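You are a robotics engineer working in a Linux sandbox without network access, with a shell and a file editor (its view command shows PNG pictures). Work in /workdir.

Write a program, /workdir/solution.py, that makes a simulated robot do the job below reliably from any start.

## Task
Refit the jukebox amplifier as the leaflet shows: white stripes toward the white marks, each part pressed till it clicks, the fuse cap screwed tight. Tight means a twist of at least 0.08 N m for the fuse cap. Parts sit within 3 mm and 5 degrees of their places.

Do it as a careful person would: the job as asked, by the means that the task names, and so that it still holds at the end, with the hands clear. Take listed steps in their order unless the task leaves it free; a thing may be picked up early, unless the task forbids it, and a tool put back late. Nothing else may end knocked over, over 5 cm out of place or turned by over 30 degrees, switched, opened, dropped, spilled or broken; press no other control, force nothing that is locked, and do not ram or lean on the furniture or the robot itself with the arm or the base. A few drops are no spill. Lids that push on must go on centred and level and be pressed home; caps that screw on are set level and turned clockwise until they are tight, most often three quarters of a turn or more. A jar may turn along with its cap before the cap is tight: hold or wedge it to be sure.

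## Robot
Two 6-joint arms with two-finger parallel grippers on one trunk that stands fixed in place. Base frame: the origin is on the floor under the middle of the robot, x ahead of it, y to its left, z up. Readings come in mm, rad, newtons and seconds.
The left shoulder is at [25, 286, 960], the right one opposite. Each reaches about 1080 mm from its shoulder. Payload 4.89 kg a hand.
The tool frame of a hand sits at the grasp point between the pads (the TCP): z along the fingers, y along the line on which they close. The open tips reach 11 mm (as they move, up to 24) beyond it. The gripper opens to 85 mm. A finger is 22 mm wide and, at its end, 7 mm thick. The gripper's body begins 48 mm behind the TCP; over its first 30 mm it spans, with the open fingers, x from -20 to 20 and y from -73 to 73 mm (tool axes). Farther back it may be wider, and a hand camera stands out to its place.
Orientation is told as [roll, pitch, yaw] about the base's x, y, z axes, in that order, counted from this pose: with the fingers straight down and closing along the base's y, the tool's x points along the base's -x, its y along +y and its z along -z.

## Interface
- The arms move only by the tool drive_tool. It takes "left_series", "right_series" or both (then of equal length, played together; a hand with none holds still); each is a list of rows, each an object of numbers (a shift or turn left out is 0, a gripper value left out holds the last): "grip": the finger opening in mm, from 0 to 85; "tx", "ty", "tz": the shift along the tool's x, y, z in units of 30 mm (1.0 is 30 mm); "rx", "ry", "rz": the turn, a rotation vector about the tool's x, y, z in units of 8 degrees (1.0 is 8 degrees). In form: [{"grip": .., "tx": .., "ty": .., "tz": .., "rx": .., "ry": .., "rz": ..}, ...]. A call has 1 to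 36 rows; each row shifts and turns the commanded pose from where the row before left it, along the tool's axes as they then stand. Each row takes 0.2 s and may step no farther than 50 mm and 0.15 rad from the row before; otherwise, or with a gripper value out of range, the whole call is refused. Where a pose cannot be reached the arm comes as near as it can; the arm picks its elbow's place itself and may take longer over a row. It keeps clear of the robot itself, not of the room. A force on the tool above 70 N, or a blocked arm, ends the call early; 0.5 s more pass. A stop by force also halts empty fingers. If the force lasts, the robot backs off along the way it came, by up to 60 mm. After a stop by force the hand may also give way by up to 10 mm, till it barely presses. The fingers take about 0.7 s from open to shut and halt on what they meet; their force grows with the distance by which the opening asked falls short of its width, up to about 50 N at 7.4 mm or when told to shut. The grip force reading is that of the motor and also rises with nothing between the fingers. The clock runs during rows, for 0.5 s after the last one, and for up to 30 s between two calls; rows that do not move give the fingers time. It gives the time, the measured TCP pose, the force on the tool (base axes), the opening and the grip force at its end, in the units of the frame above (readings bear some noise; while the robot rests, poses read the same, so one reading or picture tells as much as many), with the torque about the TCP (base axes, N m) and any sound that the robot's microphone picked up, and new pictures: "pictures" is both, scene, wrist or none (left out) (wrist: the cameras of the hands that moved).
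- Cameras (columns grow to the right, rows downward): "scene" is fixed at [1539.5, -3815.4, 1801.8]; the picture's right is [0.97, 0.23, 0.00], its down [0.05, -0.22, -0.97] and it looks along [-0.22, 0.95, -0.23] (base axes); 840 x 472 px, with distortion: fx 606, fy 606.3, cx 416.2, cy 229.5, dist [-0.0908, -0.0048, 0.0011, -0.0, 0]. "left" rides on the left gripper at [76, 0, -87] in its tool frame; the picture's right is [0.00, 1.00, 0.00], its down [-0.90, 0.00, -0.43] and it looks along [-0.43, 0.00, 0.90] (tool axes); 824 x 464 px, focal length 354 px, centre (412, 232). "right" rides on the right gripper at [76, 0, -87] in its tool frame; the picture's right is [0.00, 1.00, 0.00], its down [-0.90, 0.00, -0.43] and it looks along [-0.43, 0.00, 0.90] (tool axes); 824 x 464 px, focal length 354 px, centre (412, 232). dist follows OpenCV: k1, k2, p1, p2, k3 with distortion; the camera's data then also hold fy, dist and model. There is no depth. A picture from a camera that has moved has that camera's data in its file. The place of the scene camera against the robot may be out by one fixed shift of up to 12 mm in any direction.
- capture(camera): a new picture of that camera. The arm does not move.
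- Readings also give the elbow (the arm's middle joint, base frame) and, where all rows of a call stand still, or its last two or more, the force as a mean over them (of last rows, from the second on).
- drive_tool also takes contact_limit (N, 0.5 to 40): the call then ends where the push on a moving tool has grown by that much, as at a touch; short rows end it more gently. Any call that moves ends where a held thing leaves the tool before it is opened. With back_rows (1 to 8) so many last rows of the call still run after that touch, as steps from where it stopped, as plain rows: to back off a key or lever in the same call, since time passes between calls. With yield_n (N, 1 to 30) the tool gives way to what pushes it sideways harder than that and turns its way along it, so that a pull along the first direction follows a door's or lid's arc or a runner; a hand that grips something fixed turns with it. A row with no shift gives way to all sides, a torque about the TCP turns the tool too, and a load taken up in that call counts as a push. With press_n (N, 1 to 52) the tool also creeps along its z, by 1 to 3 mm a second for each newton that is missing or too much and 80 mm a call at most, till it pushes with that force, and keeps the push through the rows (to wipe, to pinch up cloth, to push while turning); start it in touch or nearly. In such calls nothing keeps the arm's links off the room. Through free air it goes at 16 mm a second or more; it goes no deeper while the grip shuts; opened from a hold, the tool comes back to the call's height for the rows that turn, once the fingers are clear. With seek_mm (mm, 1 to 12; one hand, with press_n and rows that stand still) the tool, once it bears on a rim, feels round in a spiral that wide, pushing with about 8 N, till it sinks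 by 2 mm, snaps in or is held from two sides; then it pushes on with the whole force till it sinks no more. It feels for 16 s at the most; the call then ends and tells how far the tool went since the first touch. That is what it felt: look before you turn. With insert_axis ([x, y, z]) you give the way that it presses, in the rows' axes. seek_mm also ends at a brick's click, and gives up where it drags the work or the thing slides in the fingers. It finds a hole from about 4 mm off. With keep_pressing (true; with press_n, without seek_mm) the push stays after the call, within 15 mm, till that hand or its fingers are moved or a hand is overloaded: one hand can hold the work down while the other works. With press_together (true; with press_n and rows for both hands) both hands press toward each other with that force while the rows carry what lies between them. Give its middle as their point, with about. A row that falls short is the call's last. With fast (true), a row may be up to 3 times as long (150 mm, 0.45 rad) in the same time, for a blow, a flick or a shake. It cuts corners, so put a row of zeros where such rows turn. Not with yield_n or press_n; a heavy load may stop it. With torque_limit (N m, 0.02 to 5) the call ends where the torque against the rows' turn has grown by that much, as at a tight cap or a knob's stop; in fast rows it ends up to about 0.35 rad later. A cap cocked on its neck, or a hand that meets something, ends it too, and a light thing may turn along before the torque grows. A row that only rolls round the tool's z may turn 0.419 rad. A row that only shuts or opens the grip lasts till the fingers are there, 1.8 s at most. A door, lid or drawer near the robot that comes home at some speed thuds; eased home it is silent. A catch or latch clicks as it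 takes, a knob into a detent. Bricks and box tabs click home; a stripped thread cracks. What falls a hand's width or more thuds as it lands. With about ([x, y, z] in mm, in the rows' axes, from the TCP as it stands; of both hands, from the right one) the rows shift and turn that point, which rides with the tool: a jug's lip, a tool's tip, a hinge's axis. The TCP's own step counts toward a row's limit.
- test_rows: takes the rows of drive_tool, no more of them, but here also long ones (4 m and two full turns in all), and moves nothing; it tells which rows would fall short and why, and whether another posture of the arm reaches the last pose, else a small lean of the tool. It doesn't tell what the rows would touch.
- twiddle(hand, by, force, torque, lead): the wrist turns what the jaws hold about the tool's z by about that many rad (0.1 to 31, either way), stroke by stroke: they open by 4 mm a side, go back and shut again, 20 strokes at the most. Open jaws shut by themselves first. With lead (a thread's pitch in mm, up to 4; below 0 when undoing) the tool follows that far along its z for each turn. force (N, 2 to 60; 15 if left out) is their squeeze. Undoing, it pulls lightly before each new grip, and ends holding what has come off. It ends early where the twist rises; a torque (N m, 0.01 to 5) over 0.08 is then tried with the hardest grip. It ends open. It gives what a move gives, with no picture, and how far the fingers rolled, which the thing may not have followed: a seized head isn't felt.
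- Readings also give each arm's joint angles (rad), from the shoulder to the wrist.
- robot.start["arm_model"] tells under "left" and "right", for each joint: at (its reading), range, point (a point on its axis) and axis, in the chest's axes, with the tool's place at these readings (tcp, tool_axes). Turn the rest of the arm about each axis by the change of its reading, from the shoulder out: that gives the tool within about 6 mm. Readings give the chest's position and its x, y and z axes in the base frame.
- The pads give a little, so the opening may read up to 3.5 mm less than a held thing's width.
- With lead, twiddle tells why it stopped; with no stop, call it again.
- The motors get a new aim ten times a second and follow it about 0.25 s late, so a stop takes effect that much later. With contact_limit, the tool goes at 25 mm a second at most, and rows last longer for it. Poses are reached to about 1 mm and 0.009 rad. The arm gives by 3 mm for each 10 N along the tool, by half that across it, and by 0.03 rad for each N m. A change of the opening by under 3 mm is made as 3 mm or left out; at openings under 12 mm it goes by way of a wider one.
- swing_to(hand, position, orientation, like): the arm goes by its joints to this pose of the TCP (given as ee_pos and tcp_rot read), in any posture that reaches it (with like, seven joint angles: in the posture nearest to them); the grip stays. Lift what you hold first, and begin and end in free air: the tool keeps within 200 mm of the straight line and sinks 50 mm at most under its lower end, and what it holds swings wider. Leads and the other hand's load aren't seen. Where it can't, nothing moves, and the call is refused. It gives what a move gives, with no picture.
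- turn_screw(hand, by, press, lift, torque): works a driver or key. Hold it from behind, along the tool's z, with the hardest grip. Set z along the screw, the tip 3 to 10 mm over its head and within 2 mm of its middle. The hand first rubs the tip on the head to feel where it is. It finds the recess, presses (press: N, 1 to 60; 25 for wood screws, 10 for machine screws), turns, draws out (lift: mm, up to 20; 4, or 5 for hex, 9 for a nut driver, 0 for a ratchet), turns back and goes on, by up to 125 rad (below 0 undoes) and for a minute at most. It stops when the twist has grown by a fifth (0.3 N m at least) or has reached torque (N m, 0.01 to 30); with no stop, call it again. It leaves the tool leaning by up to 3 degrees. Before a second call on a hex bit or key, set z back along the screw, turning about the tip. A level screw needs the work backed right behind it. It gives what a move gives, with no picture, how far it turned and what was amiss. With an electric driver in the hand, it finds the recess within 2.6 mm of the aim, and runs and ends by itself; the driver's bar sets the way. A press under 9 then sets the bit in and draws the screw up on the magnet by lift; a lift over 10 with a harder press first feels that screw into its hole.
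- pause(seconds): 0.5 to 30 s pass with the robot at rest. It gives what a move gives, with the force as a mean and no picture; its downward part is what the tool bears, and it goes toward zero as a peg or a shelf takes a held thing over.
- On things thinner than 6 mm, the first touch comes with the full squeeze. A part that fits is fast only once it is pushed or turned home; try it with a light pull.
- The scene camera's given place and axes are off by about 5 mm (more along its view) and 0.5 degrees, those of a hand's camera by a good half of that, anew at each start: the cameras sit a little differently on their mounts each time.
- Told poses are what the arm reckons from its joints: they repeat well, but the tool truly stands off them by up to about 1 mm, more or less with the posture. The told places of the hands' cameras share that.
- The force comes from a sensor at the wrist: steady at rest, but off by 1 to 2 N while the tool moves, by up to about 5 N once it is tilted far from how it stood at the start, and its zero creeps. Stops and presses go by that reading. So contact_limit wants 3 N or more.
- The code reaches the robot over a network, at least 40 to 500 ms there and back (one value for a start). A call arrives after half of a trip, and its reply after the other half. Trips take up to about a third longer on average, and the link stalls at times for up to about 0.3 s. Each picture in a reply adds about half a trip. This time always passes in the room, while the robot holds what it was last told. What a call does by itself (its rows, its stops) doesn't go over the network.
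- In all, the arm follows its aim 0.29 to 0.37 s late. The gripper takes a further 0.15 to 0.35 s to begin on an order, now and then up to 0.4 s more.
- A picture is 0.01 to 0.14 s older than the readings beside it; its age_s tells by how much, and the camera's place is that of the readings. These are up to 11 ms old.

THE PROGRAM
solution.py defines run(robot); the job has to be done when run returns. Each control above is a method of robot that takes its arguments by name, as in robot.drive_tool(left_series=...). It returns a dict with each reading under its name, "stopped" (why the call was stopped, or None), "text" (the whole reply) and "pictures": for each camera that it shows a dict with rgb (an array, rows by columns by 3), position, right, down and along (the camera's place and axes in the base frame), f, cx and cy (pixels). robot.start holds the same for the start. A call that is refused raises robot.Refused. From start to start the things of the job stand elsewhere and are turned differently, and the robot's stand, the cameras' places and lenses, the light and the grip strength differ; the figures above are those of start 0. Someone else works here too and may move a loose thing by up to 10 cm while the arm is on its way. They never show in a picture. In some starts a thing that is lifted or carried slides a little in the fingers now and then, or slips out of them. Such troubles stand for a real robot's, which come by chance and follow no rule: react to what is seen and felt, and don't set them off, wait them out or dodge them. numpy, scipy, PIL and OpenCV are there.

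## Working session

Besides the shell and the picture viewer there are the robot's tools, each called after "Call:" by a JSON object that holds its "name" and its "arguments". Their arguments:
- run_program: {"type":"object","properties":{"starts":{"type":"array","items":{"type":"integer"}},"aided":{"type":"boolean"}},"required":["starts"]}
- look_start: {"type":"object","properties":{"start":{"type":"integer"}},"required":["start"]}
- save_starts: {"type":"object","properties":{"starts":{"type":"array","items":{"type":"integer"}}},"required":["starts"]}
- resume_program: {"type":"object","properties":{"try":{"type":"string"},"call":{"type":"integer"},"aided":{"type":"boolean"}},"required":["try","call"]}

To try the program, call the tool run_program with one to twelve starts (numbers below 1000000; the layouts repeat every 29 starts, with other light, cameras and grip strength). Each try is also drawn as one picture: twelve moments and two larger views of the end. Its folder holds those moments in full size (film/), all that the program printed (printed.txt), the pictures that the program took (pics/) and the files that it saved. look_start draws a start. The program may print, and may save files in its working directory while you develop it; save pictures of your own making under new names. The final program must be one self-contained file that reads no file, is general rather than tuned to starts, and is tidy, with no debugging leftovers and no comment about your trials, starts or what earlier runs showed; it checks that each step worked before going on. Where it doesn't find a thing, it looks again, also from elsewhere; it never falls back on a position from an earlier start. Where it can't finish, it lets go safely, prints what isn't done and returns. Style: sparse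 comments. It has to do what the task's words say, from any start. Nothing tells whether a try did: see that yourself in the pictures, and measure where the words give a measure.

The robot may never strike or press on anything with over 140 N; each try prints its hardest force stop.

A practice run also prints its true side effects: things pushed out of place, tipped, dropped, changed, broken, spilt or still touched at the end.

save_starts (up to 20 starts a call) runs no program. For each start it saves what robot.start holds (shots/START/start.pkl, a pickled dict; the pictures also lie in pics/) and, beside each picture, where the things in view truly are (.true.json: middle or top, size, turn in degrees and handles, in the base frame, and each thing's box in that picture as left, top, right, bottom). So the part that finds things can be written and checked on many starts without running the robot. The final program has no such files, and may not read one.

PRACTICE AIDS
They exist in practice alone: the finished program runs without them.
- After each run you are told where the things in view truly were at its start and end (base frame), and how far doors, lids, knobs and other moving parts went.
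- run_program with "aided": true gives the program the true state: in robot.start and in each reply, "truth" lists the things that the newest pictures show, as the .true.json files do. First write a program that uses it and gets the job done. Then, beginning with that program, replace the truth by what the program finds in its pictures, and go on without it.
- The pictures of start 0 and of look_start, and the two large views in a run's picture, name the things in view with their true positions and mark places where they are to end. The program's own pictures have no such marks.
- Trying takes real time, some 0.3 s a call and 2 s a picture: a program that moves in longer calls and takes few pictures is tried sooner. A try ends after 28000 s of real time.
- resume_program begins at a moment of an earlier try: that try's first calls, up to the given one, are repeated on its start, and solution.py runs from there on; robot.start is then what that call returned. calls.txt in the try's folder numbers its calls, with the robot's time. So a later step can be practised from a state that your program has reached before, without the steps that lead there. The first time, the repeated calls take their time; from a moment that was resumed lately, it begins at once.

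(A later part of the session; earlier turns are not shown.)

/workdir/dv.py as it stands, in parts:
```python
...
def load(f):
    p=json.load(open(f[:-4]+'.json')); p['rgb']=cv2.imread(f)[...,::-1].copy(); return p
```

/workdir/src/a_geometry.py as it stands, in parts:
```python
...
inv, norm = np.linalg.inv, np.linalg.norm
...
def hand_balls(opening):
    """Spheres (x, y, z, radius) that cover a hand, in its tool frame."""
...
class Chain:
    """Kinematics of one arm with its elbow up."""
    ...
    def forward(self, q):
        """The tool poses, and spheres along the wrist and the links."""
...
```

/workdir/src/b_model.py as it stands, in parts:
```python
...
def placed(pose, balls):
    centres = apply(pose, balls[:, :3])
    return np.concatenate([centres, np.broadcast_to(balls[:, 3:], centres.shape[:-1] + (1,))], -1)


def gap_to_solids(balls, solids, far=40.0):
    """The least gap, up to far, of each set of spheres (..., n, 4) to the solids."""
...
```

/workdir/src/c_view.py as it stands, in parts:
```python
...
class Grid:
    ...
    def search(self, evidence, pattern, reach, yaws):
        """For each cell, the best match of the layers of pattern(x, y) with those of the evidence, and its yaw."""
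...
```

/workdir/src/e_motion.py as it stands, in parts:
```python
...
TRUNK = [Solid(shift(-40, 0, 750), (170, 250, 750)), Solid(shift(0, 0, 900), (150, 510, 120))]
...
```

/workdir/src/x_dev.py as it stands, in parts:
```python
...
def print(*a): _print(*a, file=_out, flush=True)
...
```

Call:
{"name": "run_program", "arguments": {"starts": [0,1,2,4,6,11,19,23], "aided": true}}

```text
start 0: the program ran to its end; ended at 1903 s after 813 calls; force stops 0; side effects: none; picture: runs/024_start0/film.png
truly, at the start (base frame, mm): amplifier chassis middle [752.0, 80.0, 787.0], turned -45.0 degrees; cartridge fuse middle [793.0, -194.0, 750.0], turned -45.0 degrees; small valve middle [834.0, -319.0, 740.0], turned 178.0 degrees; valve shield middle [416.0, 179.0, 744.0], turned -18.0 degrees; small valve middle [763.0, -262.0, 740.0], turned 83.0 degrees; valve shield middle [611.0, 220.0, 744.0], turned 115.0 degrees; small valve middle [930.0, -291.0, 740.0], turned -65.0 degrees; valve shield middle [578.0, -3.0, 744.0], turned -72.0 degrees; capacitor middle [896.0, -371.0, 747.0], turned 72.0 degrees; tall valve middle [682.0, -141.0, 750.0], turned 121.0 degrees; output valve middle [1004.0, -118.0, 746.0], turned -57.0 degrees; output valve middle [651.0, -48.0, 746.0], turned -17.0 degrees; fuse cap middle [453.0, 27.0, 742.0], turned 22.0 degrees; pilot bulb middle [739.0, -211.0, 735.0], turned -77.0 degrees; lamp cover middle [555.0, 79.0, 741.0], turned -46.0 degrees; volume knob middle [590.0, -101.0, 740.0], turned -2.0 degrees
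truly, at the end (base frame, mm): amplifier chassis middle [752.0, 80.0, 787.0], turned -45.0 degrees; small valve middle [660.0, 81.0, 811.0], turned 170.0 degrees; valve shield middle [699.0, 42.0, 815.0], turned -105.0 degrees; small valve middle [622.0, 119.0, 811.0], turned 11.0 degrees; valve shield middle [660.0, 81.0, 815.0], turned 146.0 degrees; valve shield middle [622.0, 119.0, 815.0], turned 160.0 degrees; capacitor middle [800.0, 128.0, 825.0], turned -45.0 degrees; tall valve middle [677.0, 154.0, 839.0], turned -45.0 degrees; output valve middle [776.0, 55.0, 830.0], turned -45.0 degrees; output valve middle [727.0, 105.0, 830.0], turned -47.0 degrees; lamp cover middle [742.0, -4.0, 804.0], turned 46.0 degrees; volume knob middle [788.0, -47.0, 798.0], turned 179.0 degrees
fitted 15

start 1: the program ran to its end; ended at 1954 s after 621 calls; force stops 1, the hardest at 70 N; side effects: none; picture: runs/024_start1/film.png
truly, at the start (base frame, mm): amplifier chassis middle [748.0, -22.0, 787.0], turned -42.0 degrees; cartridge fuse middle [807.0, -304.0, 750.0], turned -45.0 degrees; small valve middle [1004.0, -224.0, 740.0], turned -31.0 degrees; valve shield middle [553.0, 197.0, 744.0], turned 94.0 degrees; small valve middle [957.0, -196.0, 740.0], turned -42.0 degrees; valve shield middle [546.0, -199.0, 744.0], turned 36.0 degrees; small valve middle [712.0, -237.0, 740.0], turned -10.0 degrees; valve shield middle [545.0, -67.0, 744.0], turned 26.0 degrees; capacitor middle [844.0, -442.0, 747.0], turned 23.0 degrees; tall valve middle [674.0, -183.0, 750.0], turned -143.0 degrees; output valve middle [688.0, -360.0, 746.0], turned -141.0 degrees; output valve middle [707.0, -306.0, 746.0], turned -122.0 degrees; fuse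 cap middle [487.0, 60.0, 742.0], turned -64.0 degrees; pilot bulb middle [933.0, -449.0, 735.0], turned -30.0 degrees; lamp cover middle [361.0, -54.0, 741.0], turned 55.0 degrees; volume knob middle [603.0, -120.0, 740.0], turned -84.0 degrees
truly, at the end (base frame, mm): amplifier chassis middle [748.0, -22.0, 787.0], turned -42.0 degrees; small valve middle [1002.0, -228.0, 740.0], turned -120.0 degrees; valve shield middle [553.0, 197.0, 744.0], turned 94.0 degrees; small valve middle [963.0, -188.0, 740.0], turned 48.0 degrees; valve shield middle [546.0, -199.0, 744.0], turned 36.0 degrees; small valve middle [712.0, -237.0, 740.0], turned -10.0 degrees; valve shield middle [545.0, -67.0, 744.0], turned 26.0 degrees; capacitor middle [817.0, -452.0, 747.0], turned -156.0 degrees; tall valve middle [674.0, -183.0, 750.0], turned -143.0 degrees; output valve middle [688.0, -360.0, 746.0], turned -141.0 degrees; output valve middle [707.0, -306.0, 746.0], turned -122.0 degrees; fuse cap middle [1105.0, -255.0, 742.0], turned 22.0 degrees; lamp cover middle [743.0, -106.0, 804.0], turned -44.0 degrees; volume knob middle [792.0, -146.0, 798.0], turned 150.0 degrees
fitted 4

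start 2: the program ran to its end; ended at 1637 s after 747 calls; force stops 0; side effects: none; picture: runs/024_start2/film.png
truly, at the start (base frame, mm): amplifier chassis middle [764.0, 165.0, 787.0], turned -44.0 degrees; cartridge fuse middle [828.0, -159.0, 750.0], turned -45.0 degrees; valve shield middle [418.0, 135.0, 744.0], turned 32.0 degrees; small valve middle [870.0, -289.0, 740.0], turned -115.0 degrees; valve shield middle [502.0, 258.0, 744.0], turned -47.0 degrees; small valve middle [645.0, -57.0, 740.0], turned -132.0 degrees; valve shield middle [346.0, 223.0, 744.0], turned 13.0 degrees; capacitor middle [1035.0, -18.0, 747.0], turned 63.0 degrees; tall valve middle [957.0, -325.0, 753.0], turned 68.0 degrees; output valve middle [790.0, -273.0, 746.0], turned -44.0 degrees; output valve middle [750.0, -89.0, 746.0], turned 103.0 degrees; fuse cap middle [588.0, 4.0, 742.0], turned 124.0 degrees; pilot bulb middle [969.0, 23.0, 735.0], turned 119.0 degrees; lamp cover middle [551.0, 140.0, 741.0], turned -57.0 degrees; volume knob middle [470.0, 56.0, 740.0], turned -31.0 degrees
truly, at the end (base frame, mm): amplifier chassis middle [764.0, 165.0, 787.0], turned -44.0 degrees; small valve middle [713.0, 126.0, 811.0], turned -154.0 degrees; valve shield middle [713.0, 126.0, 815.0], turned -171.0 degrees; small valve middle [673.0, 164.0, 811.0], turned -143.0 degrees; valve shield middle [673.0, 164.0, 815.0], turned -98.0 degrees; valve shield middle [633.0, 202.0, 815.0], turned 76.0 degrees; capacitor middle [812.0, 213.0, 825.0], turned -48.0 degrees; tall valve middle [689.0, 238.0, 839.0], turned -45.0 degrees; output valve middle [789.0, 141.0, 830.0], turned -46.0 degrees; output valve middle [739.0, 189.0, 830.0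], turned -46.0 degrees; fuse cap middle [840.0, 83.0, 809.0], turned 132.0 degrees; lamp cover middle [756.0, 81.0, 804.0], turned -175.0 degrees; volume knob middle [802.0, 39.0, 798.0], turned 80.0 degrees
fitted 15

start 4: the program ran to its end; ended at 1740 s after 786 calls; force stops 0; side effects: none; picture: runs/024_start4/film.png
truly, at the start (base frame, mm): amplifier chassis middle [750.0, 117.0, 787.0], turned 133.0 degrees; cartridge fuse middle [793.0, -194.0, 750.0], turned -45.0 degrees; small valve middle [960.0, -72.0, 740.0], turned 162.0 degrees; valve shield middle [502.0, 139.0, 744.0], turned 48.0 degrees; small valve middle [616.0, -124.0, 740.0], turned 113.0 degrees; valve shield middle [560.0, 255.0, 744.0], turned -96.0 degrees; small valve middle [678.0, -214.0, 740.0], turned -4.0 degrees; valve shield middle [469.0, 277.0, 744.0], turned 116.0 degrees; capacitor middle [736.0, -205.0, 747.0], turned 7.0 degrees; tall valve middle [659.0, -90.0, 750.0], turned 178.0 degrees; output valve middle [901.0, -57.0, 746.0], turned 37.0 degrees; output valve middle [632.0, 26.0, 746.0], turned 171.0 degrees; fuse cap middle [501.0, -48.0, 742.0], turned 166.0 degrees; pilot bulb middle [560.0, -29.0, 735.0], turned 58.0 degrees; volume knob middle [570.0, 97.0, 740.0], turned -29.0 degrees; amplifier leaflet middle [925.0, 254.0, 863.0], turned -45.0 degrees
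truly, at the end (base frame, mm): amplifier chassis middle [750.0, 117.0, 787.0], turned 133.0 degrees; valve shield middle [804.0, 153.0, 815.0], turned 45.0 degrees; small valve middle [841.0, 114.0, 811.0], turned -166.0 degrees; valve shield middle [841.0, 114.0, 815.0], turned -122.0 degrees; small valve middle [879.0, 74.0, 811.0], turned -138.0 degrees; valve shield middle [879.0, 74.0, 815.0], turned 54.0 degrees; capacitor middle [701.0, 70.0, 825.0], turned 131.0 degrees; tall valve middle [823.0, 40.0, 839.0], turned 134.0 degrees; output valve middle [774.0, 91.0, 830.0], turned 132.0 degrees
fitted 15

start 6: the program ran to its end; ended at 920 s after 402 calls; force stops 0; side effects: amp small is still touched; picture: runs/024_start6/film.png
truly, at the start (base frame, mm): amplifier chassis middle [794.0, 131.0, 787.0], turned -46.0 degrees; cartridge fuse middle [828.0, -159.0, 750.0], turned -45.0 degrees; small valve middle [754.0, -40.0, 740.0], turned 110.0 degrees; valve shield middle [632.0, -10.0, 744.0], turned 173.0 degrees; small valve middle [1010.0, -65.0, 740.0], turned 125.0 degrees; valve shield middle [605.0, 325.0, 744.0], turned -84.0 degrees; small valve middle [800.0, -249.0, 740.0], turned -112.0 degrees; valve shield middle [539.0, 150.0, 744.0], turned -63.0 degrees; capacitor middle [1002.0, -161.0, 777.0], turned -25.0 degrees; tall valve middle [758.0, -186.0, 750.0], turned 74.0 degrees; output valve middle [939.0, -36.0, 746.0], turned 48.0 degrees; output valve middle [987.0, 31.0, 746.0], turned 65.0 degrees; fuse cap middle [685.0, -76.0, 742.0], turned 36.0 degrees; pilot bulb middle [661.0, -117.0, 735.0], turned 145.0 degrees; lamp cover middle [525.0, 52.0, 741.0], turned 167.0 degrees; volume knob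 middle [573.0, 259.0, 740.0], turned 179.0 degrees
truly, at the end (base frame, mm): amplifier chassis middle [794.0, 131.0, 787.0], turned -46.0 degrees; small valve middle [401.0, 561.0, 1081.0], turned -105.0 degrees; valve shield middle [632.0, -10.0, 744.0], turned 173.0 degrees; small valve middle [1010.0, -65.0, 740.0], turned 125.0 degrees; valve shield middle [605.0, 325.0, 744.0], turned -84.0 degrees; small valve middle [665.0, 174.0, 811.0], turned -111.0 degrees; valve shield middle [539.0, 150.0, 744.0], turned -63.0 degrees; capacitor middle [1002.0, -161.0, 777.0], turned -25.0 degrees; tall valve middle [758.0, -186.0, 750.0], turned 74.0 degrees; output valve middle [939.0, -36.0, 746.0], turned 48.0 degrees; fuse cap middle [867.0, 46.0, 809.0], turned 0.0 degrees; lamp cover middle [782.0, 48.0, 804.0], turned -131.0 degrees; volume knob middle [827.0, 4.0, 798.0], turned 154.0 degrees
fitted 6

start 11: the program ran to its end; ended at 2256 s after 1018 calls; force stops 0; side effects: none; picture: runs/024_start11/film.png
truly, at the start (base frame, mm): amplifier chassis middle [647.0, -441.0, 787.0], turned -92.0 degrees; cartridge fuse middle [473.0, -648.0, 750.0], turned -90.0 degrees; small valve middle [422.0, -630.0, 740.0], turned 90.0 degrees; valve shield middle [407.0, -210.0, 744.0], turned 27.0 degrees; small valve middle [507.0, -427.0, 740.0], turned -45.0 degrees; valve shield middle [583.0, -163.0, 744.0], turned -59.0 degrees; small valve middle [408.0, -707.0, 740.0], turned -142.0 degrees; valve shield middle [492.0, -305.0, 744.0], turned 126.0 degrees; capacitor middle [446.0, -861.0, 749.0], turned -126.0 degrees; tall valve middle [761.0, -779.0, 750.0], turned 129.0 degrees; output valve middle [465.0, -510.0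, 746.0], turned 67.0 degrees; output valve middle [714.0, -664.0, 746.0], turned 173.0 degrees; fuse cap middle [412.0, -329.0, 742.0], turned 88.0 degrees; pilot bulb middle [468.0, -573.0, 735.0], turned -67.0 degrees; lamp cover middle [493.0, -229.0, 741.0], turned -22.0 degrees; volume knob middle [484.0, -134.0, 740.0], turned 171.0 degrees
truly, at the end (base frame, mm): amplifier chassis middle [647.0, -441.0, 787.0], turned -92.0 degrees; valve shield middle [583.0, -429.0, 815.0], turned 78.0 degrees; small valve middle [585.0, -374.0, 811.0], turned -160.0 degrees; valve shield middle [585.0, -374.0, 815.0], turned -57.0 degrees; valve shield middle [586.0, -319.0, 815.0], turned -111.0 degrees; capacitor middle [715.0, -443.0, 825.0], turned -92.0 degrees; tall valve middle [761.0, -779.0, 750.0], turned 129.0 degrees; output valve middle [465.0, -510.0, 746.0], turned 67.0 degrees; output valve middle [648.0, -406.0, 830.0], turned -95.0 degrees; fuse cap middle [638.0, -553.0, 809.0], turned -19.0 degrees; lamp cover middle [580.0, -491.0, 804.0], turned -8.0 degrees; volume knob middle [580.0, -554.0, 798.0], turned 108.0 degrees; valve block middle [535.0, -703.0, 739.0], turned -90.0 degrees
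fitted 13

start 19: the program ran to its end; ended at 1607 s after 743 calls; force stops 0; side effects: amp output is still touched; picture: runs/024_start19/film.png
truly, at the start (base frame, mm): amplifier chassis middle [808.0, -23.0, 787.0], turned -48.0 degrees; cartridge fuse middle [828.0, -301.0, 750.0], turned -45.0 degrees; small valve middle [812.0, -336.0, 740.0], turned -146.0 degrees; valve shield middle [705.0, 170.0, 744.0], turned 14.0 degrees; small valve middle [705.0, -146.0, 740.0], turned -76.0 degrees; valve shield middle [564.0, -64.0, 744.0], turned 56.0 degrees; small valve middle [910.0, -465.0, 740.0], turned 116.0 degrees; valve shield middle [555.0, 26.0, 744.0], turned -129.0 degrees; capacitor middle [1045.0, -148.0, 747.0], turned 132.0 degrees; tall valve middle [1016.0, -200.0, 750.0], turned 80.0 degrees; output valve middle [737.0, -306.0, 746.0], turned 56.0 degrees; output valve middle [624.0, -221.0, 746.0], turned 80.0 degrees; fuse cap middle [656.0, -101.0, 742.0], turned 24.0 degrees; lamp cover middle [462.0, -52.0, 741.0], turned 128.0 degrees; volume knob middle [549.0, 129.0, 740.0], turned -98.0 degrees; valve block middle [911.0, -296.0, 739.0], turned -45.0 degrees
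truly, at the end (base frame, mm): amplifier chassis middle [808.0, -23.0, 787.0], turned -48.0 degrees; valve shield middle [680.0, 23.0, 815.0], turned -28.0 degrees; valve shield middle [717.0, -18.0, 815.0], turned -153.0 degrees; valve shield middle [754.0, -59.0, 815.0], turned 20.0 degrees; capacitor middle [859.0, 22.0, 825.0], turned -47.0 degrees; tall valve middle [1016.0, -204.0, 750.0], turned 80.0 degrees; output valve middle [400.0, 561.0, 1068.0], turned 1.0 degrees; output valve middle [624.0, -221.0, 746.0], turned 80.0 degrees; fuse cap middle [878.0, -111.0, 809.0], turned -10.0 degrees; lamp cover middle [793.0, -106.0, 804.0], turned -118.0 degrees; volume knob middle [837.0, -152.0, 798.0], turned -38.0 degrees; amplifier leaflet middle [946.0, 151.0, 863.0], turned -44.0 degrees
fitted 12

start 23: the program ran to its end; ended at 2142 s after 970 calls; force stops 0; side effects: none; picture: runs/024_start23/film.png
truly, at the start (base frame, mm): amplifier chassis middle [762.0, 157.0, 787.0], turned -49.0 degrees; cartridge fuse middle [793.0, -124.0, 750.0], turned -45.0 degrees; small valve middle [810.0, -196.0, 740.0], turned 148.0 degrees; valve shield middle [537.0, 268.0, 744.0], turned -98.0 degrees; small valve middle [699.0, -101.0, 740.0], turned -159.0 degrees; valve shield middle [431.0, 319.0, 744.0], turned -67.0 degrees; small valve middle [730.0, -127.0, 740.0], turned -48.0 degrees; valve shield middle [498.0, 94.0, 744.0], turned -109.0 degrees; capacitor middle [834.0, -292.0, 747.0], turned -45.0 degrees; tall valve middle [906.0, -283.0, 750.0], turned 112.0 degrees; output valve middle [631.0, 82.0, 746.0], turned -128.0 degrees; output valve middle [721.0, -46.0, 746.0], turned -86.0 degrees; fuse cap middle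 [611.0, 10.0, 742.0], turned 98.0 degrees; pilot bulb middle [759.0, -95.0, 735.0], turned 33.0 degrees; lamp cover middle [552.0, 131.0, 741.0], turned -59.0 degrees; volume knob middle [444.0, 162.0, 740.0], turned 171.0 degrees
truly, at the end (base frame, mm): amplifier chassis middle [762.0, 157.0, 787.0], turned -49.0 degrees; valve shield middle [672.0, 165.0, 815.0], turned -133.0 degrees; small valve middle [672.0, 165.0, 811.0], turned 12.0 degrees; valve shield middle [707.0, 123.0, 815.0], turned -99.0 degrees; small valve middle [636.0, 206.0, 811.0], turned 39.0 degrees; valve shield middle [636.0, 206.0, 815.0], turned 70.0 degrees; capacitor middle [814.0, 202.0, 825.0], turned -56.0 degrees; tall valve middle [694.0, 237.0, 839.0], turned -49.0 degrees; output valve middle [785.0, 131.0, 830.0], turned -50.0 degrees; output valve middle [740.0, 184.0, 830.0], turned -50.0 degrees; fuse cap middle [831.0, 68.0, 809.0], turned 124.0 degrees; lamp cover middle [746.0, 75.0, 804.0], turned -78.0 degrees; volume knob middle [789.0, 28.0, 798.0], turned 100.0 degrees
fitted 15
```

```bash
cd /workdir; cat > tr.sh <<'E'
#!/bin/bash
# tr.sh run : the troubles of each start
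for d in /workdir/runs/$1*; do echo "== $(basename $d) $(tail -1 $d/trace.txt)"; grep -nE '^[a-zA-Z]' $d/trace.txt | grep -vE '^[0-9]+:(fit #|cpu|find_chassis|All parts)' | cut -c1-${2:-110} | awk -F: '{k=$2 $3} k!=p{print} {p=k}'; done
E
chmod +x tr.sh; ./tr.sh 024
```

```text
== 024_start0 cpu 98 clock 1903.1
87:right joints allow a turn about the tool's z of: [4.712, -1.396]
88:chest position: [-0.1, 0.2, 960.0]
89:chest axes: [[1.0, 0.0, 0.0], [0.0, 1.0, 0.0], [0.0, 0.0, 1.0]]
90:small valve: the right arm was held up
123:small valve: something is in the way
== 024_start1 cpu 283 clock 1953.9
24:fuse: no clear way for the left arm
78:fuse cap: it does not get tight
84:fuse cap: the part cannot be reached
150:fuse cap: it cannot be picked up
151:Stopped: the fuse cap could not be fitted.
153:Not fitted: fuse cap, small valve, small valve, small valve, valve shield, valve shield, valve shield, cap
== 024_start11 cpu 214 clock 2256.2
43:volume knob: no clear way for the left arm
48:right_elbow: [353.1, -358.1, 1261.8]
49:left joints allow a turn about the tool's z of: [5.411, -0.524]
50:chest position: [0.0, 0.0, 960.1]
51:chest axes: [[1.0, 0.0, 0.0], [0.0, 1.0, 0.0], [0.0, 0.0, 1.0]]
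52:volume knob: the left arm was held up
53:volume knob: no clear way for the left arm
117:small valve: it does not go in
119:right_elbow: [-42.9, -311.0, 1358.1]
120:left joints allow a turn about the tool's z of: [5.585, -0.349]
121:chest position: [0.0, 0.0, 960.1]
122:chest axes: [[1.0, 0.0, 0.0], [0.0, 1.0, 0.0], [0.0, 0.0, 1.0]]
123:small valve: the left arm was held up
152:small valve: it is not where it was seen
233:capacitor: no clear way for the left arm
281:right_elbow: [-43.0, -311.2, 1357.9]
282:left joints allow a turn about the tool's z of: [3.491, -2.443]
283:chest position: [0.1, -0.0, 959.9]
284:chest axes: [[1.0, 0.0, 0.0], [0.0, 1.0, 0.0], [0.0, 0.0, 1.0]]
285:output valve: the left arm was held up
293:right_elbow: [-44.1, -312.0, 1358.2]
294:left joints allow a turn about the tool's z of: [3.491, -2.443]
295:chest position: [0.1, -0.0, 959.9]
296:chest axes: [[1.0, 0.0, 0.0], [0.0, 1.0, 0.0], [0.0, 0.0, 1.0]]
297:output valve: the left arm was held up
304:right_elbow: [-43.1, -311.1, 1358.0]
305:left joints allow a turn about the tool's z of: [3.491, -2.443]
306:chest position: [0.1, -0.0, 959.9]
307:chest axes: [[1.0, 0.0, 0.0], [0.0, 1.0, 0.0], [0.0, 0.0, 1.0]]
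308:output valve: the left arm was held up
316:right_elbow: [-44.1, -311.1, 1357.2]
317:left joints allow a turn about the tool's z of: [3.491, -2.443]
318:chest position: [0.1, -0.0, 959.9]
319:chest axes: [[1.0, 0.0, 0.0], [0.0, 1.0, 0.0], [0.0, 0.0, 1.0]]
320:output valve: the left arm was held up
327:right_elbow: [-43.0, -312.1, 1358.0]
328:left joints allow a turn about the tool's z of: [3.491, -2.443]
329:chest position: [0.1, -0.0, 959.9]
330:chest axes: [[1.0, 0.0, 0.0], [0.0, 1.0, 0.0], [0.0, 0.0, 1.0]]
331:output valve: the left arm was held up
337:right_elbow: [-43.1, -311.0, 1357.9]
338:left joints allow a turn about the tool's z of: [3.491, -2.443]
339:chest position: [0.1, -0.0, 959.9]
340:chest axes: [[1.0, 0.0, 0.0], [0.0, 1.0, 0.0], [0.0, 0.0, 1.0]]
341:output valve: the left arm was held up
347:right_elbow: [-42.9, -312.0, 1358.0]
348:left joints allow a turn about the tool's z of: [3.491, -2.443]
349:chest position: [0.1, -0.0, 959.9]
350:chest axes: [[1.0, 0.0, 0.0], [0.0, 1.0, 0.0], [0.0, 0.0, 1.0]]
351:output valve: the left arm was held up
357:right_elbow: [-42.9, -311.1, 1358.2]
358:left joints allow a turn about the tool's z of: [3.491, -2.443]
359:chest position: [0.1, -0.0, 959.9]
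360:chest axes: [[1.0, 0.0, 0.0], [0.0, 1.0, 0.0], [0.0, 0.0, 1.0]]
361:output valve: the left arm was held up
362:Stopped: the output valve could not be fitted.
364:Not fitted: output valve, tall valve
== 024_start19 cpu 140 clock 1606.5
22:fuse: no clear way for the left arm
128:small valve: no clear way for the right arm
169:valve shield: none is in sight
198:capacitor: no clear way for the right arm
226:right_elbow: [223.9, -215.0, 1294.0]
227:right joints allow a turn about the tool's z of: [2.269, -3.84]
228:chest position: [0.0, -0.2, 960.2]
229:chest axes: [[1.0, 0.0, 0.0], [0.0, 1.0, 0.0], [0.0, 0.0, 1.0]]
230:output valve: the right arm was held up
233:output valve: no clear way for the right arm
234:output valve: no clear way for the left arm
237:output valve: no clear way for the right arm
238:output valve: no clear way for the left arm
242:output valve: no clear way for the right arm
243:output valve: no clear way for the left arm
244:Stopped: the output valve could not be fitted.
245:left arm: no clear way for the left arm
247:Not fitted: output valve, output valve, tall valve
== 024_start2 cpu 77 clock 1637.1
== 024_start23 cpu 164 clock 2142.0
11:pilot bulb: the fingers missed it
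170:valve shield: no clear way for the right arm
221:capacitor: it does not go in
285:tall valve: the part slipped out
== 024_start4 cpu 83 clock 1740.2
== 024_start6 cpu 63 clock 920.3
63:fuse cap: no clear way for the right arm
104:small valve: no clear way for the right arm
122:Stopped: the small valve could not be fitted.
123:left arm: no clear way for the left arm
124:Not fitted: small valve, small valve, valve shield, valve shield, valve shield, capacitor, output valve, o
```

```bash
cd /workdir && sed -i 's/|All parts)/|All parts|chest|right_|left_|(left|right) joints|Not fitted)/' tr.sh; grep -h ASTRAY runs/024_*/trace.txt | cut -c1-150 | head -30; sed -n 80,86p runs/024_start0/trace.txt | cut -c1-200; ls runs/024_start0; grep -n "^ *2[0-9][0-9]" runs/024_start0/calls.txt | sed -n 1,2p | cut -c1-300
```

```text
   #99 ASTRAY right [-0.2  0.2 -2.4] 0.001 q [0.12, 0.83, 1.26, 2.09, 1.57, 1.43] 
   #157 ASTRAY right [-1.7  2.5  1.4] 0.004 q [-0.76, -0.37, 1.95, 1.58, 1.57, -0.76] 
   #161 ASTRAY left [-1.6 -1.7 -1.8] 0.005 q [0.42, 0.59, 1.61, 1.95, 1.7, 2.38] 
   #183 ASTRAY right [ 1.6 -0.5 -1.6] 0.005 q [0.55, 0.74, 2.15, 3.78, 1.23, -1.78] 
   #194 ASTRAY left [-0.9  1.1 -1.6] 0.004 q [-0.77, -0.36, 1.95, 1.59, 1.57, -0.77] 
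   #211 ASTRAY right [-1.3 -0.8 -1.4] 0.009 q [-0.77, -0.36, 1.95, 1.58, 1.56, -0.78] 
   #227 ASTRAY right [ 1.9 -1.3 -2.5] 0.009 q [0.27, 0.64, 2.32, 3.91, 1.11, -2.0] 
   #236 ASTRAY right [-1.3 -1.  -2.6] 0.004 q [-0.77, -0.36, 1.96, 1.59, 1.57, -0.77] 
   #250 ASTRAY left [ 0.7  1.4 -1.1] 0.005 q [-0.77, -0.35, 1.94, 1.59, 1.57, -0.77] 
   #257 ASTRAY right [ 1.9 -1.3  0.2] 0.005 q [0.48, 1.1, 0.56, 1.59, 1.89, -2.67] 
   #274 ASTRAY left [ 0.6  1.7 -0.1] 0.004 q [-0.56, 0.82, 1.56, 1.13, 0.82, 1.08] 
   #285 ASTRAY right [-2.2  1.1 -0.6] 0.003 q [-0.77, -0.37, 1.95, 1.58, 1.57, -0.77] 
   #291 ASTRAY right [ 25.3 -24.2  10.1] 0.067 q [0.9, 0.71, 1.36, 2.34, 1.9, -1.65] right_elbow: [227.1, -199.8, 1283.0]
   #294 ASTRAY right [-1.9  0.  -3.3] 0.006 q [-0.77, -0.36, 1.96, 1.59, 1.57, -0.77] 
   #300 ASTRAY right [ 3.2 -0.3 -0.8] 0.004 q [0.89, 0.58, 1.53, 2.4, 1.77, -0.72] 
   #327 ASTRAY right [1.  0.1 1.9] 0.003 q [-0.04, 0.73, 1.55, 2.53, 1.56, -0.02] 
   #348 ASTRAY right [-1.4 -0.9 -1.1] 0.002 q [0.56, 0.44, 2.22, 3.42, 1.32, 1.6] 
   #370 ASTRAY right [1.3 0.8 1.5] 0.006 q [-0.76, -0.36, 1.94, 1.59, 1.57, -0.76] 
   #383 ASTRAY right [-1.6  0.4 -1.9] 0.003 q [-0.77, -0.36, 1.95, 1.59, 1.57, -0.76] 
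   #411 ASTRAY right [ 0.5 -0.1 -2. ] 0.006 q [0.44, 0.91, 0.98, 1.43, 1.45, 0.48] 
   #424 ASTRAY left [-0.5  0.3 -1.7] 0.002 q [0.72, 0.62, 2.18, 3.56, 2.16, 2.21] 
   #435 ASTRAY right [-1.9  0.1 -1.7] 0.003 q [-0.77, -0.36, 1.95, 1.59, 1.57, -0.77] 
   #466 ASTRAY right [ 1.6 -0.1  1.4] 0.004 q [0.45, 0.79, 1.27, 1.8, 1.53, 0.13] 
   #537 ASTRAY left [ 0.5 -1.3  1.3] 0.004 q [-0.76, -0.36, 1.94, 1.58, 1.57, -0.76] 
   #551 ASTRAY left [-0.8  1.  -2.3] 0.006 q [0.44, 0.25, 2.22, 2.4, 1.86, 1.21] 
   #656 ASTRAY right [ 2.  -0.9 -0.1] 0.003 q [0.75, 1.08, 1.39, 3.53, 1.6, 2.66] 
   #698 ASTRAY left [-0.  -1.5  1.2] 0.004 q [-0.76, -0.36, 1.94, 1.58, 1.57, -0.76] 
   #702 ASTRAY right [ 0.  -0.2 -2.1] 0.004 q [0.24, 1.13, 0.92, 2.61, 1.69, -1.7] 
   #726 ASTRAY left [-1.  -0.5  1.7] 0.008 q [0.29, 0.41, 2.17, 3.12, 1.17, -1.62] 
   #758 ASTRAY right [-1.3  1.8  1.7] 0.004 q [0.08, 0.75, 1.32, 1.72, 1.34, 2.38] 
 hold #268-268 0s right w 20.4 foot [12.1 -0.  16.8] axis [-55.3   0.   14.9]
   #274 ASTRAY left [ 0.6  1.7 -0.1] 0.004 q [-0.56, 0.82, 1.56, 1.13, 0.82, 1.08] 
    fit_held 0.60 moved [ 0.5 -0.  -1.8] err [-1.  -1.1 -0.2] tilt 76/78 yaw 14/-168.0
  hold #280-280 0s left w 20.8 foot [-0.6  0.  55.2] axis [  0.3  -0.  -57.3]
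 hand_over #270-282 1s 
   #285 ASTRAY right [-2.2  1.1 -0.6] 0.003 q [-0.77, -0.37, 1.95, 1.58, 1.57, -0.77] 
   #291 ASTRAY right [ 25.3 -24.2  10.1] 0.067 q [0.9, 0.71, 1.36, 2.34, 1.9, -1.65] right_elbow: [227.1, -199.8, 1283.0]
calls.txt
film
film.png
log.pkl
pics
printed.txt
solution.py
trace.txt
200:200 475.3 s drive_tool
201:201 477.0 s drive_tool
```

```bash
cd /workdir && grep -h -B1 "ASTRAY.*elbow" runs/024_start{0,11,19}/trace.txt | cut -c1-130 | grep ASTRAY.*elbow | uniq -f 2 | head -8; cat > t/h.py <<'E'
from dev import *
import re
st=pickle.load(open(glob.glob('shots/*/start.pkl')[0],'rb'))
CH={n:Chain(s,np.add(st['chest position'],st['arm_model'][n]['point'][0])) for n,s in (('left',1),('right',-1))}
print(CH['left'].base)
def balls(n,q):
    t,l=CH[n].forward(np.array(q)); return np.vstack([placed(t,hand_balls(85)),l]),t
for r in ('024_start0','024_start11','024_start19'):
  for line in open(f'runs/{r}/trace.txt'):
    if 'ASTRAY' in line and 'elbow' in line:
        n=line.split()[2]; q=eval(re.search(r'q (\[.*?\])',line)[1]); o='left' if n=='right' else 'right'
        b,t=balls(n,q); ob,_=balls(o,[-0.77,-0.36,1.95,1.58,1.57,-0.77])
        D=norm(b[:,None,:3]-ob[:,:3],axis=-1)-b[:,3:]-ob[:,3]; i,j=np.unravel_index(D.argmin(),D.shape)
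        print(r,line.split()[0],n,'tcp',t[:3,3].round(),'to parked %.0f'%D.min(),i-len(b),j-len(ob),'trunk %.0f'%gap_to_solids(b[:-2],TRUNK,300))
E
./py t/h.py
```

```text
   #291 ASTRAY right [ 25.3 -24.2  10.1] 0.067 q [0.9, 0.71, 1.36, 2.34, 1.9, -1.65] right_elbow: [227.1, -199.8, 1283.0]
[ 60.  419.9 960. ]
024_start0 #291 right tcp [500. 225. 901.] to parked 160 -6 -1 trunk 46
```

```bash
cd /workdir && grep -h "ASTRAY" runs/024_start{11,19}/trace.txt | grep -E "\[ *-?[0-9]{2,3}\.| -?[0-9]{2,3}\.[0-9 ]*\]" | cut -c1-150; sed -n 84,92p runs/024_start0/trace.txt | cut -c1-100;  sed -n 43,48p runs/024_start11/trace.txt | cut -c1-200; sed -n 220,244p runs/024_start19/trace.txt | cut -c1-160
```

```text
   #161 ASTRAY left [ 55.6  53.5 112.1] 0.142 q [0.84, 0.52, 1.71, 2.96, 2.05, 2.45] ]
   #337 ASTRAY left [13.3  6.8 51.4] 0.056 q [1.14, 1.19, 0.52, 2.04, 2.23, 2.6] ]
   #801 ASTRAY left [58.8 29.8 41.4] 0.043 q [1.1, 1.24, 0.66, 2.47, 2.04, 0.58] 
   #835 ASTRAY left [55.6 30.7 38.7] 0.039 q [1.1, 1.23, 0.7, 2.52, 2.04, 0.55] 
   #867 ASTRAY left [57.  30.5 27. ] 0.045 q [1.11, 1.24, 0.72, 2.57, 2.05, 0.53] 
   #899 ASTRAY left [57.9 31.3 29.1] 0.048 q [1.11, 1.24, 0.71, 2.55, 2.05, 0.55] 
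   #930 ASTRAY left [58.7 29.1 43.8] 0.034 q [1.1, 1.23, 0.68, 2.5, 2.04, 0.56] 
   #959 ASTRAY left [57.4 31.7 35.1] 0.047 q [1.1, 1.24, 0.66, 2.46, 2.04, 0.58] 
   #986 ASTRAY left [57.9 30.7 33.2] 0.046 q [1.1, 1.24, 0.68, 2.5, 2.04, 0.56] 
   #1014 ASTRAY left [59.1 31.6 33.5] 0.043 q [1.1, 1.23, 0.72, 2.55, 2.05, 0.55] 
   #697 ASTRAY right [-30.9  53.2  -8.5] 0.162 q [0.87, 0.67, 1.61, 2.83, 2.1, 0.78] 
 hand_over #270-282 1s 
   #285 ASTRAY right [-2.2  1.1 -0.6] 0.003 q [-0.77, -0.37, 1.95, 1.58, 1.57, -0.77] 
   #291 ASTRAY right [ 25.3 -24.2  10.1] 0.067 q [0.9, 0.71, 1.36, 2.34, 1.9, -1.65] right_elbow: [2
right joints allow a turn about the tool's z of: [4.712, -1.396]
chest position: [-0.1, 0.2, 960.0]
chest axes: [[1.0, 0.0, 0.0], [0.0, 1.0, 0.0], [0.0, 0.0, 1.0]]
small valve: the right arm was held up
   #294 ASTRAY right [-1.9  0.  -3.3] 0.006 q [-0.77, -0.36, 1.96, 1.59, 1.57, -0.77] 
   #300 ASTRAY right [ 3.2 -0.3 -0.8] 0.004 q [0.89, 0.58, 1.53, 2.4, 1.77, -0.72] 
volume knob: no clear way for the left arm
volume knob: no clear way for the left arm
volume knob: no clear way for the left arm
volume knob: no clear way for the left arm
   #161 ASTRAY left [ 55.6  53.5 112.1] 0.142 q [0.84, 0.52, 1.71, 2.96, 2.05, 2.45] ]
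right_elbow: [353.1, -358.1, 1261.8]
    still 0.54 err [ 0.6 -0.3 -1.1] tilt 92/91 yaw 144/56.0
 hold #681-681 0s right w 29.7 foot [40.7  0.  12.3] axis [-57.3  -0.    0.1]
    fit_held 0.66 moved [-1.2 -0.2 -1.2] err [ 0.8 -0.2  1.1] tilt 48/48 yaw 1/88.0
  hold #690-690 0s left w 30.0 foot [ 0.   0.  84.4] axis [  0.1  -0.  -57.3]
 hand_over #683-692 1s 
   #697 ASTRAY right [-30.9  53.2  -8.5] 0.162 q [0.87, 0.67, 1.61, 2.83, 2.1, 0.78] 
right_elbow: [223.9, -215.0, 1294.0]
right joints allow a turn about the tool's z of: [2.269, -3.84]
chest position: [0.0, -0.2, 960.2]
chest axes: [[1.0, 0.0, 0.0], [0.0, 1.0, 0.0], [0.0, 0.0, 1.0]]
output valve: the right arm was held up
    fit_held 0.70 moved [0.2 0.  0.3] err [0.8 0.5 0.4] tilt 51/51 yaw -80/-4.0
    stripe 1.3
output valve: no clear way for the right arm
output valve: no clear way for the left arm
    fit_held 0.63 moved [ 0.1 -0.   0.5] err [-0.2 -1.2  1. ] tilt 36/36 yaw -135/-50.0
    stripe 0.4
output valve: no clear way for the right arm
output valve: no clear way for the left arm
output valve: no clear way for the left arm
    fit_held 0.67 moved [-0.   0.1 -0.2] err [ 0.1 -0.7  0.2] tilt 41/41 yaw -129/-48.0
    stripe -0.1
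output valve: no clear way for the right arm
output valve: no clear way for the left arm
Stopped: the output valve could not be fitted.
```

```bash
cd /workdir && sed -n 58,84p runs/024_start1/trace.txt | grep -v ASTRAY | cut -c1-210; echo; sed -n 205,240p runs/024_start23/trace.txt | grep -v ASTRAY | cut -c1-190
```

```text
   #205 l {'contact_limit': 3.5} z 828.9 F [-1.1, -0.6, 1.7] w 21.4    the force on the tool changed by as much as 
 lower #201-205 0s z 1.6 F [-1.1 -0.6  1.7]
   #207 l {} z 827.0 F [-3.2, 1.0, 17.4] w 21.1 snap  None
 push #206-209 0s z -0.3 F [ 0.8 -0.7  8.1]
fit #164-211 2s ===== lamp cover
 locate #212-216 0s 0.62 err [-0.5 -0.4 -1.3] tilt 1/0 yaw -42/-64.0
 plan_pick #217-216 0s c 0.4 right p0 s12 w25 play 16
    still 0.79 err [-0.5 -0.4 -1.3] tilt 1/0 yaw -42/-64.0
 hold #225-225 0s right w 25.0 foot [ 0.3 -0.  36.3] axis [ -0.2   0.  -57.3]
    fit_held 0.65 moved [ 1.  -0.  -1.2] err [ 0.5 -0.8 -1.5] tilt 39/39 yaw 11/-10.0
 inspect #227-235 1s right w 25.0 foot [ 1.1 -0.1 35. ] axis [  1.1   0.2 -57.3]
    sockets [-0.5  0.1] err [-0.4 -1.7 -0.3] tilt 0/0 yaw -46/-70.0
   #240 r {'contact_limit': 3.5} z 837.2 F [0.3, -0.6, 0.6] w 25.0    the force on the tool changed by as much as 
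 lower #236-240 0s z 7.6 F [ 0.3 -0.6  0.6]
   #243 r {'hand': 'right', 'by': 12, 'force': 20, 'torque': 0.2, 'lead': 1.5} z 835.5 F [0.5, -0.2, 0.2] w 12.9   None
   #244 r {'hand': 'right', 'by': 12, 'force': 20, 'torque': 0.2, 'lead': 1.5} z 836.9 F [0.2, 0.1, 1.9] w 5.9   the force on the tool passed its limit at 70 N (the readings are from after the stop); the comman
   #245 r {'hand': 'right', 'by': 12, 'force': 20, 'torque': 0.2, 'lead': 1.5} z 835.2 F [0.9, -0.3, -0.2] w 12.9   None
   #246 r {'hand': 'right', 'by': 12, 'force': 20, 'torque': 0.2, 'lead': 1.5} z 835.6 F [0.5, 0.0, -0.2] w 12.9   None
   #247 r {'hand': 'right', 'by': 12, 'force': 20, 'torque': 0.2, 'lead': 1.5} z 835.2 F [0.1, -0.4, -0.3] w 12.9   None
fuse cap: it does not get tight
 take_stock #248-270 16s table 728.6, 11 parts [('valve shield', 10), ('fuse cap', 8)]
 locate #271-276 0s 0.37 err [-3.8 -3.4 -0.9] tilt 1/88 yaw -42/-129.0
 plan_pick #277-276 0s 
fuse cap: the part cannot be reached

    still 0.67 err [-0.6 -0.2 -0.6] tilt 89/90 yaw -138/-45.0
 hold #654-654 0s right w 34.1 foot [51.3  0.  12. ] axis [-57.3  -0.    0.2]
    fit_held 0.66 moved [-0.5  0.  -0.6] err [0.1 0.2 1.5] tilt 44/44 yaw 30/-166.0
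  hold #666-666 0s left w 33.5 foot [ 0.6  0.  72.6] axis [  0.   -0.  -57.3]
 hand_over #656-668 1s 
    fit_held 0.34 moved [0.  0.  0.5] err [ 5.4 -0.3 -0.1] tilt 49/53 yaw -92/79.0
    stripe -1.6
 inspect #669-686 1s left w 33.5 foot [ 0.7 -0.  73.1] axis [ -0.1   0.1 -57.3]
    sockets [-0.  -0.2] err [-2.7 -3.5  4.4] tilt 0/6 yaw -139/-47.0
   #694 l {'contact_limit': 3.5} z 873.2 F [0.4, 0.4, 1.2] w 33.5    the force on the tool changed by as much as 
  push #695-699 0s z -1.6 F [0.4 1.1 7.5]
   #700 l {'press_n': 10, 'seek_mm': 4} z 868.1 F [1.0, 0.7, 1.6] w 33.5  [-1.9, -4.4, -5.2] stopped in row 5 (left hand): it sank and bears again, or is held from two sides; the commanded p
 lower #687-700 0s z 8.7 F [1.  0.7 1.6]
capacitor: it does not go in
    fit_held 0.73 moved [ 2.9 -0.1  2.8] err [0.4 0.  0.4] tilt 46/46 yaw -40/63.0
    stripe 7.1
 inspect #702-719 1s left w 33.5 foot [ 5.5 -0.2 75.9] axis [ -2.9   0.1 -57.2]
    sockets [ 0.2 -0.3] err [-0.9 -1.4  1.2] tilt 0/2 yaw -139/-56.0
   #724 l {'contact_limit': 3.5} z 872.3 F [-2.1, 0.6, -0.4] w 33.5    the force on the tool changed by as much as 
  push #725-727 0s z -5.0 F [-3.3  1.   7.7]
 lower #720-727 0s z 6.4 F [-3.3  1.   7.7]
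   #730 l {} z 862.9 F [-5.4, 1.5, 23.9] w 33.5 snap  None
 push #728-732 0s z 0.5 F [1.2 1.  8.8]
fit #642-734 8s ===== capacitor
 locate #735-745 1s 0.48 err [ 0.5  0.5 -1.3] tilt 91/91 yaw 3/-86.0
 plan_pick #746-745 1s c 0.4 right p90 s41 w30 play 16
    still 0.57 err [ 0.5  0.5 -1.3] tilt 91/91 yaw 3/-86.0
 hold #750-750 0s right w 29.6 foot [-41.6   0.   12.7] axis [57.3 -0.  -0.2]
    fit_held 0.68 moved [-1.6  0.1 -0.3] err [ 0.2 -1.5 -0.5] tilt 69/70 yaw 18/152.0
  hold #759-759 0s left w 29.9 foot [ 0.   0.  78.9] axis [  0.   -0.  -57.3]
```

```bash
cd /workdir && sed -n 238,244p runs/024_start1/calls.txt; cat > solution.py <<'E'
import numpy as np
def run(robot):
    def show(tag,r):
        c=robot.capture(camera='right'); T=[(t['name'],t['centre'],t['tilt']) for t in c['truth'] if 'fuse' in t['name']]
        print(tag,r['right_ee_pos'],r['right_force'],r['right_width'],str(r.get('stopped'))[:60],r.get('heard'),T)
    show('touch',robot.start)
    show('open',robot.drive_tool(right_series=[{'grip':33}]))
    show('wait',robot.pause(seconds=2))
    for k in range(4): show('tw',robot.twiddle(hand='right',by=3,force=20,torque=.2,lead=1.5))
E
```

```text
238 584.4 s drive_tool
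239 585.5 s drive_tool
240 588.4 s drive_tool
241 590.0 s drive_tool
242 591.4 s drive_tool
243 648.6 s twiddle
244 683.2 s twiddle
```

Call:
{"name": "resume_program", "arguments": {"try": "024_start1", "call": 240, "aided": true}}

```text
start 1: the program ran to its end; ended at 674 s after 13 calls; force stops 0; side effects: none; picture: runs/025_start1/film.png
truly, at the start (base frame, mm): amplifier chassis middle [748.0, -22.0, 787.0], turned -42.0 degrees; cartridge fuse middle [807.0, -304.0, 750.0], turned -45.0 degrees; small valve middle [1004.0, -224.0, 740.0], turned -31.0 degrees; valve shield middle [553.0, 197.0, 744.0], turned 94.0 degrees; small valve middle [957.0, -196.0, 740.0], turned -42.0 degrees; valve shield middle [546.0, -199.0, 744.0], turned 36.0 degrees; small valve middle [712.0, -237.0, 740.0], turned -10.0 degrees; valve shield middle [545.0, -67.0, 744.0], turned 26.0 degrees; capacitor middle [844.0, -442.0, 747.0], turned 23.0 degrees; tall valve middle [674.0, -183.0, 750.0], turned -143.0 degrees; output valve middle [688.0, -360.0, 746.0], turned -141.0 degrees; output valve middle [707.0, -306.0, 746.0], turned -122.0 degrees; fuse cap middle [487.0, 60.0, 742.0], turned -64.0 degrees; pilot bulb middle [933.0, -449.0, 735.0], turned -30.0 degrees; lamp cover middle [361.0, -54.0, 741.0], turned 55.0 degrees; volume knob middle [603.0, -120.0, 740.0], turned -84.0 degrees
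truly, at the end (base frame, mm): amplifier chassis middle [748.0, -22.0, 787.0], turned -42.0 degrees; cartridge fuse middle [828.0, -100.0, 800.0], turned -37.0 degrees; small valve middle [1004.0, -224.0, 740.0], turned -31.0 degrees; valve shield middle [553.0, 197.0, 744.0], turned 94.0 degrees; small valve middle [957.0, -196.0, 740.0], turned -42.0 degrees; valve shield middle [546.0, -199.0, 744.0], turned 36.0 degrees; small valve middle [712.0, -237.0, 740.0], turned -10.0 degrees; valve shield middle [545.0, -67.0, 744.0], turned 26.0 degrees; tall valve middle [674.0, -183.0, 750.0], turned -143.0 degrees; output valve middle [688.0, -360.0, 746.0], turned -141.0 degrees; output valve middle [707.0, -306.0, 746.0], turned -122.0 degrees; fuse cap middle [828.0, -100.0, 810.0], turned -43.0 degrees; lamp cover middle [743.0, -106.0, 804.0], turned -44.0 degrees; volume knob middle [792.0, -146.0, 798.0], turned 150.0 degrees; amplifier leaflet middle [925.0, 112.0, 863.0], turned -45.0 degrees; valve block middle [889.0, -300.0, 739.0], turned -45.0 degrees
touch [828.6, -99.9, 837.1] [0.3, -0.6, 0.6] 25.0 stopped in row 10 (right hand): the force on the tool change None [('cartridge fuse', [828.0, -100.0, 800.0], 0), ('fuse cap', [828.0, -100.0, 816.0], 0)]
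open [828.5, -99.8, 837.2] [0.1, -0.2, 0.0] 33.5 None None [('cartridge fuse', [828.0, -100.0, 800.0], 0), ('fuse cap', [828.0, -100.0, 813.0], 0)]
wait [828.5, -99.8, 837.3] [-0.1, -0.1, 0.1] 33.5 None None [('cartridge fuse', [828.0, -100.0, 800.0], 0), ('fuse cap', [828.0, -100.0, 813.0], 0)]
tw [827.8, -103.3, 836.8] [0.3, -0.2, 0.3] 37.4 None None [('cartridge fuse', [828.0, -100.0, 800.0], 0), ('fuse cap', [828.0, -100.0, 812.0], 0)]
tw [828.2, -101.8, 835.9] [0.1, -0.2, 0.0] 37.1 None None [('cartridge fuse', [828.0, -100.0, 800.0], 0), ('fuse cap', [828.0, -100.0, 812.0], 0)]
tw [828.4, -101.6, 835.2] [0.4, -0.1, -0.1] 37.1 None None [('cartridge fuse', [828.0, -100.0, 800.0], 0), ('fuse cap', [828.0, -100.0, 811.0], 0)]
tw [829.1, -101.2, 835.0] [0.4, -0.1, 0.2] 36.7 None None [('cartridge fuse', [828.0, -100.0, 800.0], 0), ('fuse cap', [828.0, -100.0, 810.0], 0)]
```

```bash
cd /workdir && cat > solution.py <<'E'
import numpy as np
def run(robot):
    def show(tag,r):
        c=robot.capture(camera='right'); T=[(t['name'],t['centre'],t['tilt']) for t in c['truth'] if 'fuse' in t['name']]
        print(tag,r['right_ee_pos'],r['right_tcp_rot'],r['right_joint angles'],r['right_force'],r['right_width'],str(r.get('stopped'))[:60],r.get('heard'),T)
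    s=robot.start; print(s['right_ee_pos'],s['right_tcp_rot'],s['right_joint angles'])
    r=robot.twiddle(hand='right',by=12,force=20,torque=.2,lead=1.5); show('tw',r); print(r['text'][:600])
E
```

```text
(no output)
```

Call:
{"name": "resume_program", "arguments": {"try": "024_start1", "call": 242, "aided": true}}

```text
start 1: the program ran to its end; ended at 649 s after 2 calls; force stops 0; side effects: none; picture: runs/026_start1/film.png
truly, at the start (base frame, mm): amplifier chassis middle [748.0, -22.0, 787.0], turned -42.0 degrees; cartridge fuse middle [807.0, -304.0, 750.0], turned -45.0 degrees; small valve middle [1004.0, -224.0, 740.0], turned -31.0 degrees; valve shield middle [553.0, 197.0, 744.0], turned 94.0 degrees; small valve middle [957.0, -196.0, 740.0], turned -42.0 degrees; valve shield middle [546.0, -199.0, 744.0], turned 36.0 degrees; small valve middle [712.0, -237.0, 740.0], turned -10.0 degrees; valve shield middle [545.0, -67.0, 744.0], turned 26.0 degrees; capacitor middle [844.0, -442.0, 747.0], turned 23.0 degrees; tall valve middle [674.0, -183.0, 750.0], turned -143.0 degrees; output valve middle [688.0, -360.0, 746.0], turned -141.0 degrees; output valve middle [707.0, -306.0, 746.0], turned -122.0 degrees; fuse cap middle [487.0, 60.0, 742.0], turned -64.0 degrees; pilot bulb middle [933.0, -449.0, 735.0], turned -30.0 degrees; lamp cover middle [361.0, -54.0, 741.0], turned 55.0 degrees; volume knob middle [603.0, -120.0, 740.0], turned -84.0 degrees
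truly, at the end (base frame, mm): amplifier chassis middle [748.0, -22.0, 787.0], turned -42.0 degrees; cartridge fuse middle [828.0, -100.0, 800.0], turned -21.0 degrees; small valve middle [1002.0, -228.0, 740.0], turned -120.0 degrees; valve shield middle [553.0, 197.0, 744.0], turned 94.0 degrees; small valve middle [963.0, -188.0, 740.0], turned 48.0 degrees; valve shield middle [546.0, -199.0, 744.0], turned 36.0 degrees; small valve middle [712.0, -237.0, 740.0], turned -10.0 degrees; valve shield middle [545.0, -67.0, 744.0], turned 26.0 degrees; tall valve middle [674.0, -183.0, 750.0], turned -143.0 degrees; output valve middle [688.0, -360.0, 746.0], turned -141.0 degrees; output valve middle [707.0, -306.0, 746.0], turned -122.0 degrees; fuse cap middle [1129.0, -237.0, 742.0], turned -129.0 degrees; lamp cover middle [743.0, -106.0, 804.0], turned -44.0 degrees; volume knob middle [792.0, -146.0, 798.0], turned 150.0 degrees; amplifier leaflet middle [925.0, 112.0, 863.0], turned -45.0 degrees; valve block middle [889.0, -300.0, 739.0], turned -45.0 degrees
[828.4, -100.9, 837.2] [0.002, 0.016, 1.286] [0.236, 0.97, 0.0, 0.911, 1.871, 1.583, -1.051]
tw [827.6, -100.8, 835.6] [-0.007, -0.016, -1.356] [0.237, 0.969, 0.0, 0.92, 1.881, 1.587, 1.593] [0.5, -0.2, 0.2] 12.9 None None [('cartridge fuse', [828.0, -100.0, 800.0], 0), ('fuse cap', [1129.0, -237.0, 742.0], 88)]
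clock: 648.6
left_ee_pos: [399.9, 559.1, 1109.0]
left_tcp_rot: [-0.002, 0.002, 0.003]
left_force: [0.2, -0.7, 0.4]
left_mean force: [0.01, -0.96, 0.76]
left_torque: [0.08, 0.01, 0.02]
left_width: 85.0
left_grasp_force: 0.1
left_joint angles: [-0.763, -0.36, 0.0, 1.948, 1.587, 1.571, -0.759]
left_elbow: [-43.1, 312.0, 1357.8]
right_ee_pos: [827.6, -100.8, 835.6]
right_tcp_rot: [-0.007, -0.016, -1.356]
right_force: [0.5, -0.2, 0.2]
right_mean force: [0.35, -0.32, -0.05]
right_torque: [0.0, 0.08, -0.01]
right_width: 12.9
right_grasp_force: 0.1
right_joint angles: [0.237, 0.969, 0.0, 0.92, 1.881,
```

```bash
cd /workdir && ls runs/026_start1/film runs/026_start1/pics; python -c "
import cv2,glob
for f in sorted(glob.glob('runs/026_start1/film/*'))[:2]: print(f,cv2.imread(f).shape)"; cat runs/026_start1/calls.txt | tail -3
```

```text
runs/026_start1/film:
00_586s.png
01_586s.png
02_586s.png
03_649s.png
04_649s.png
05_649s.png
06_649s.png
07_649s.png
08_649s.png
09_649s.png
10_649s.png
11_649s.png

runs/026_start1/pics:
286_right.json
286_right.png
runs/026_start1/film/00_586s.png (400, 640, 3)
runs/026_start1/film/01_586s.png (400, 640, 3)
242 591.4 s drive_tool
243 648.6 s twiddle
244 648.9 s capture
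```

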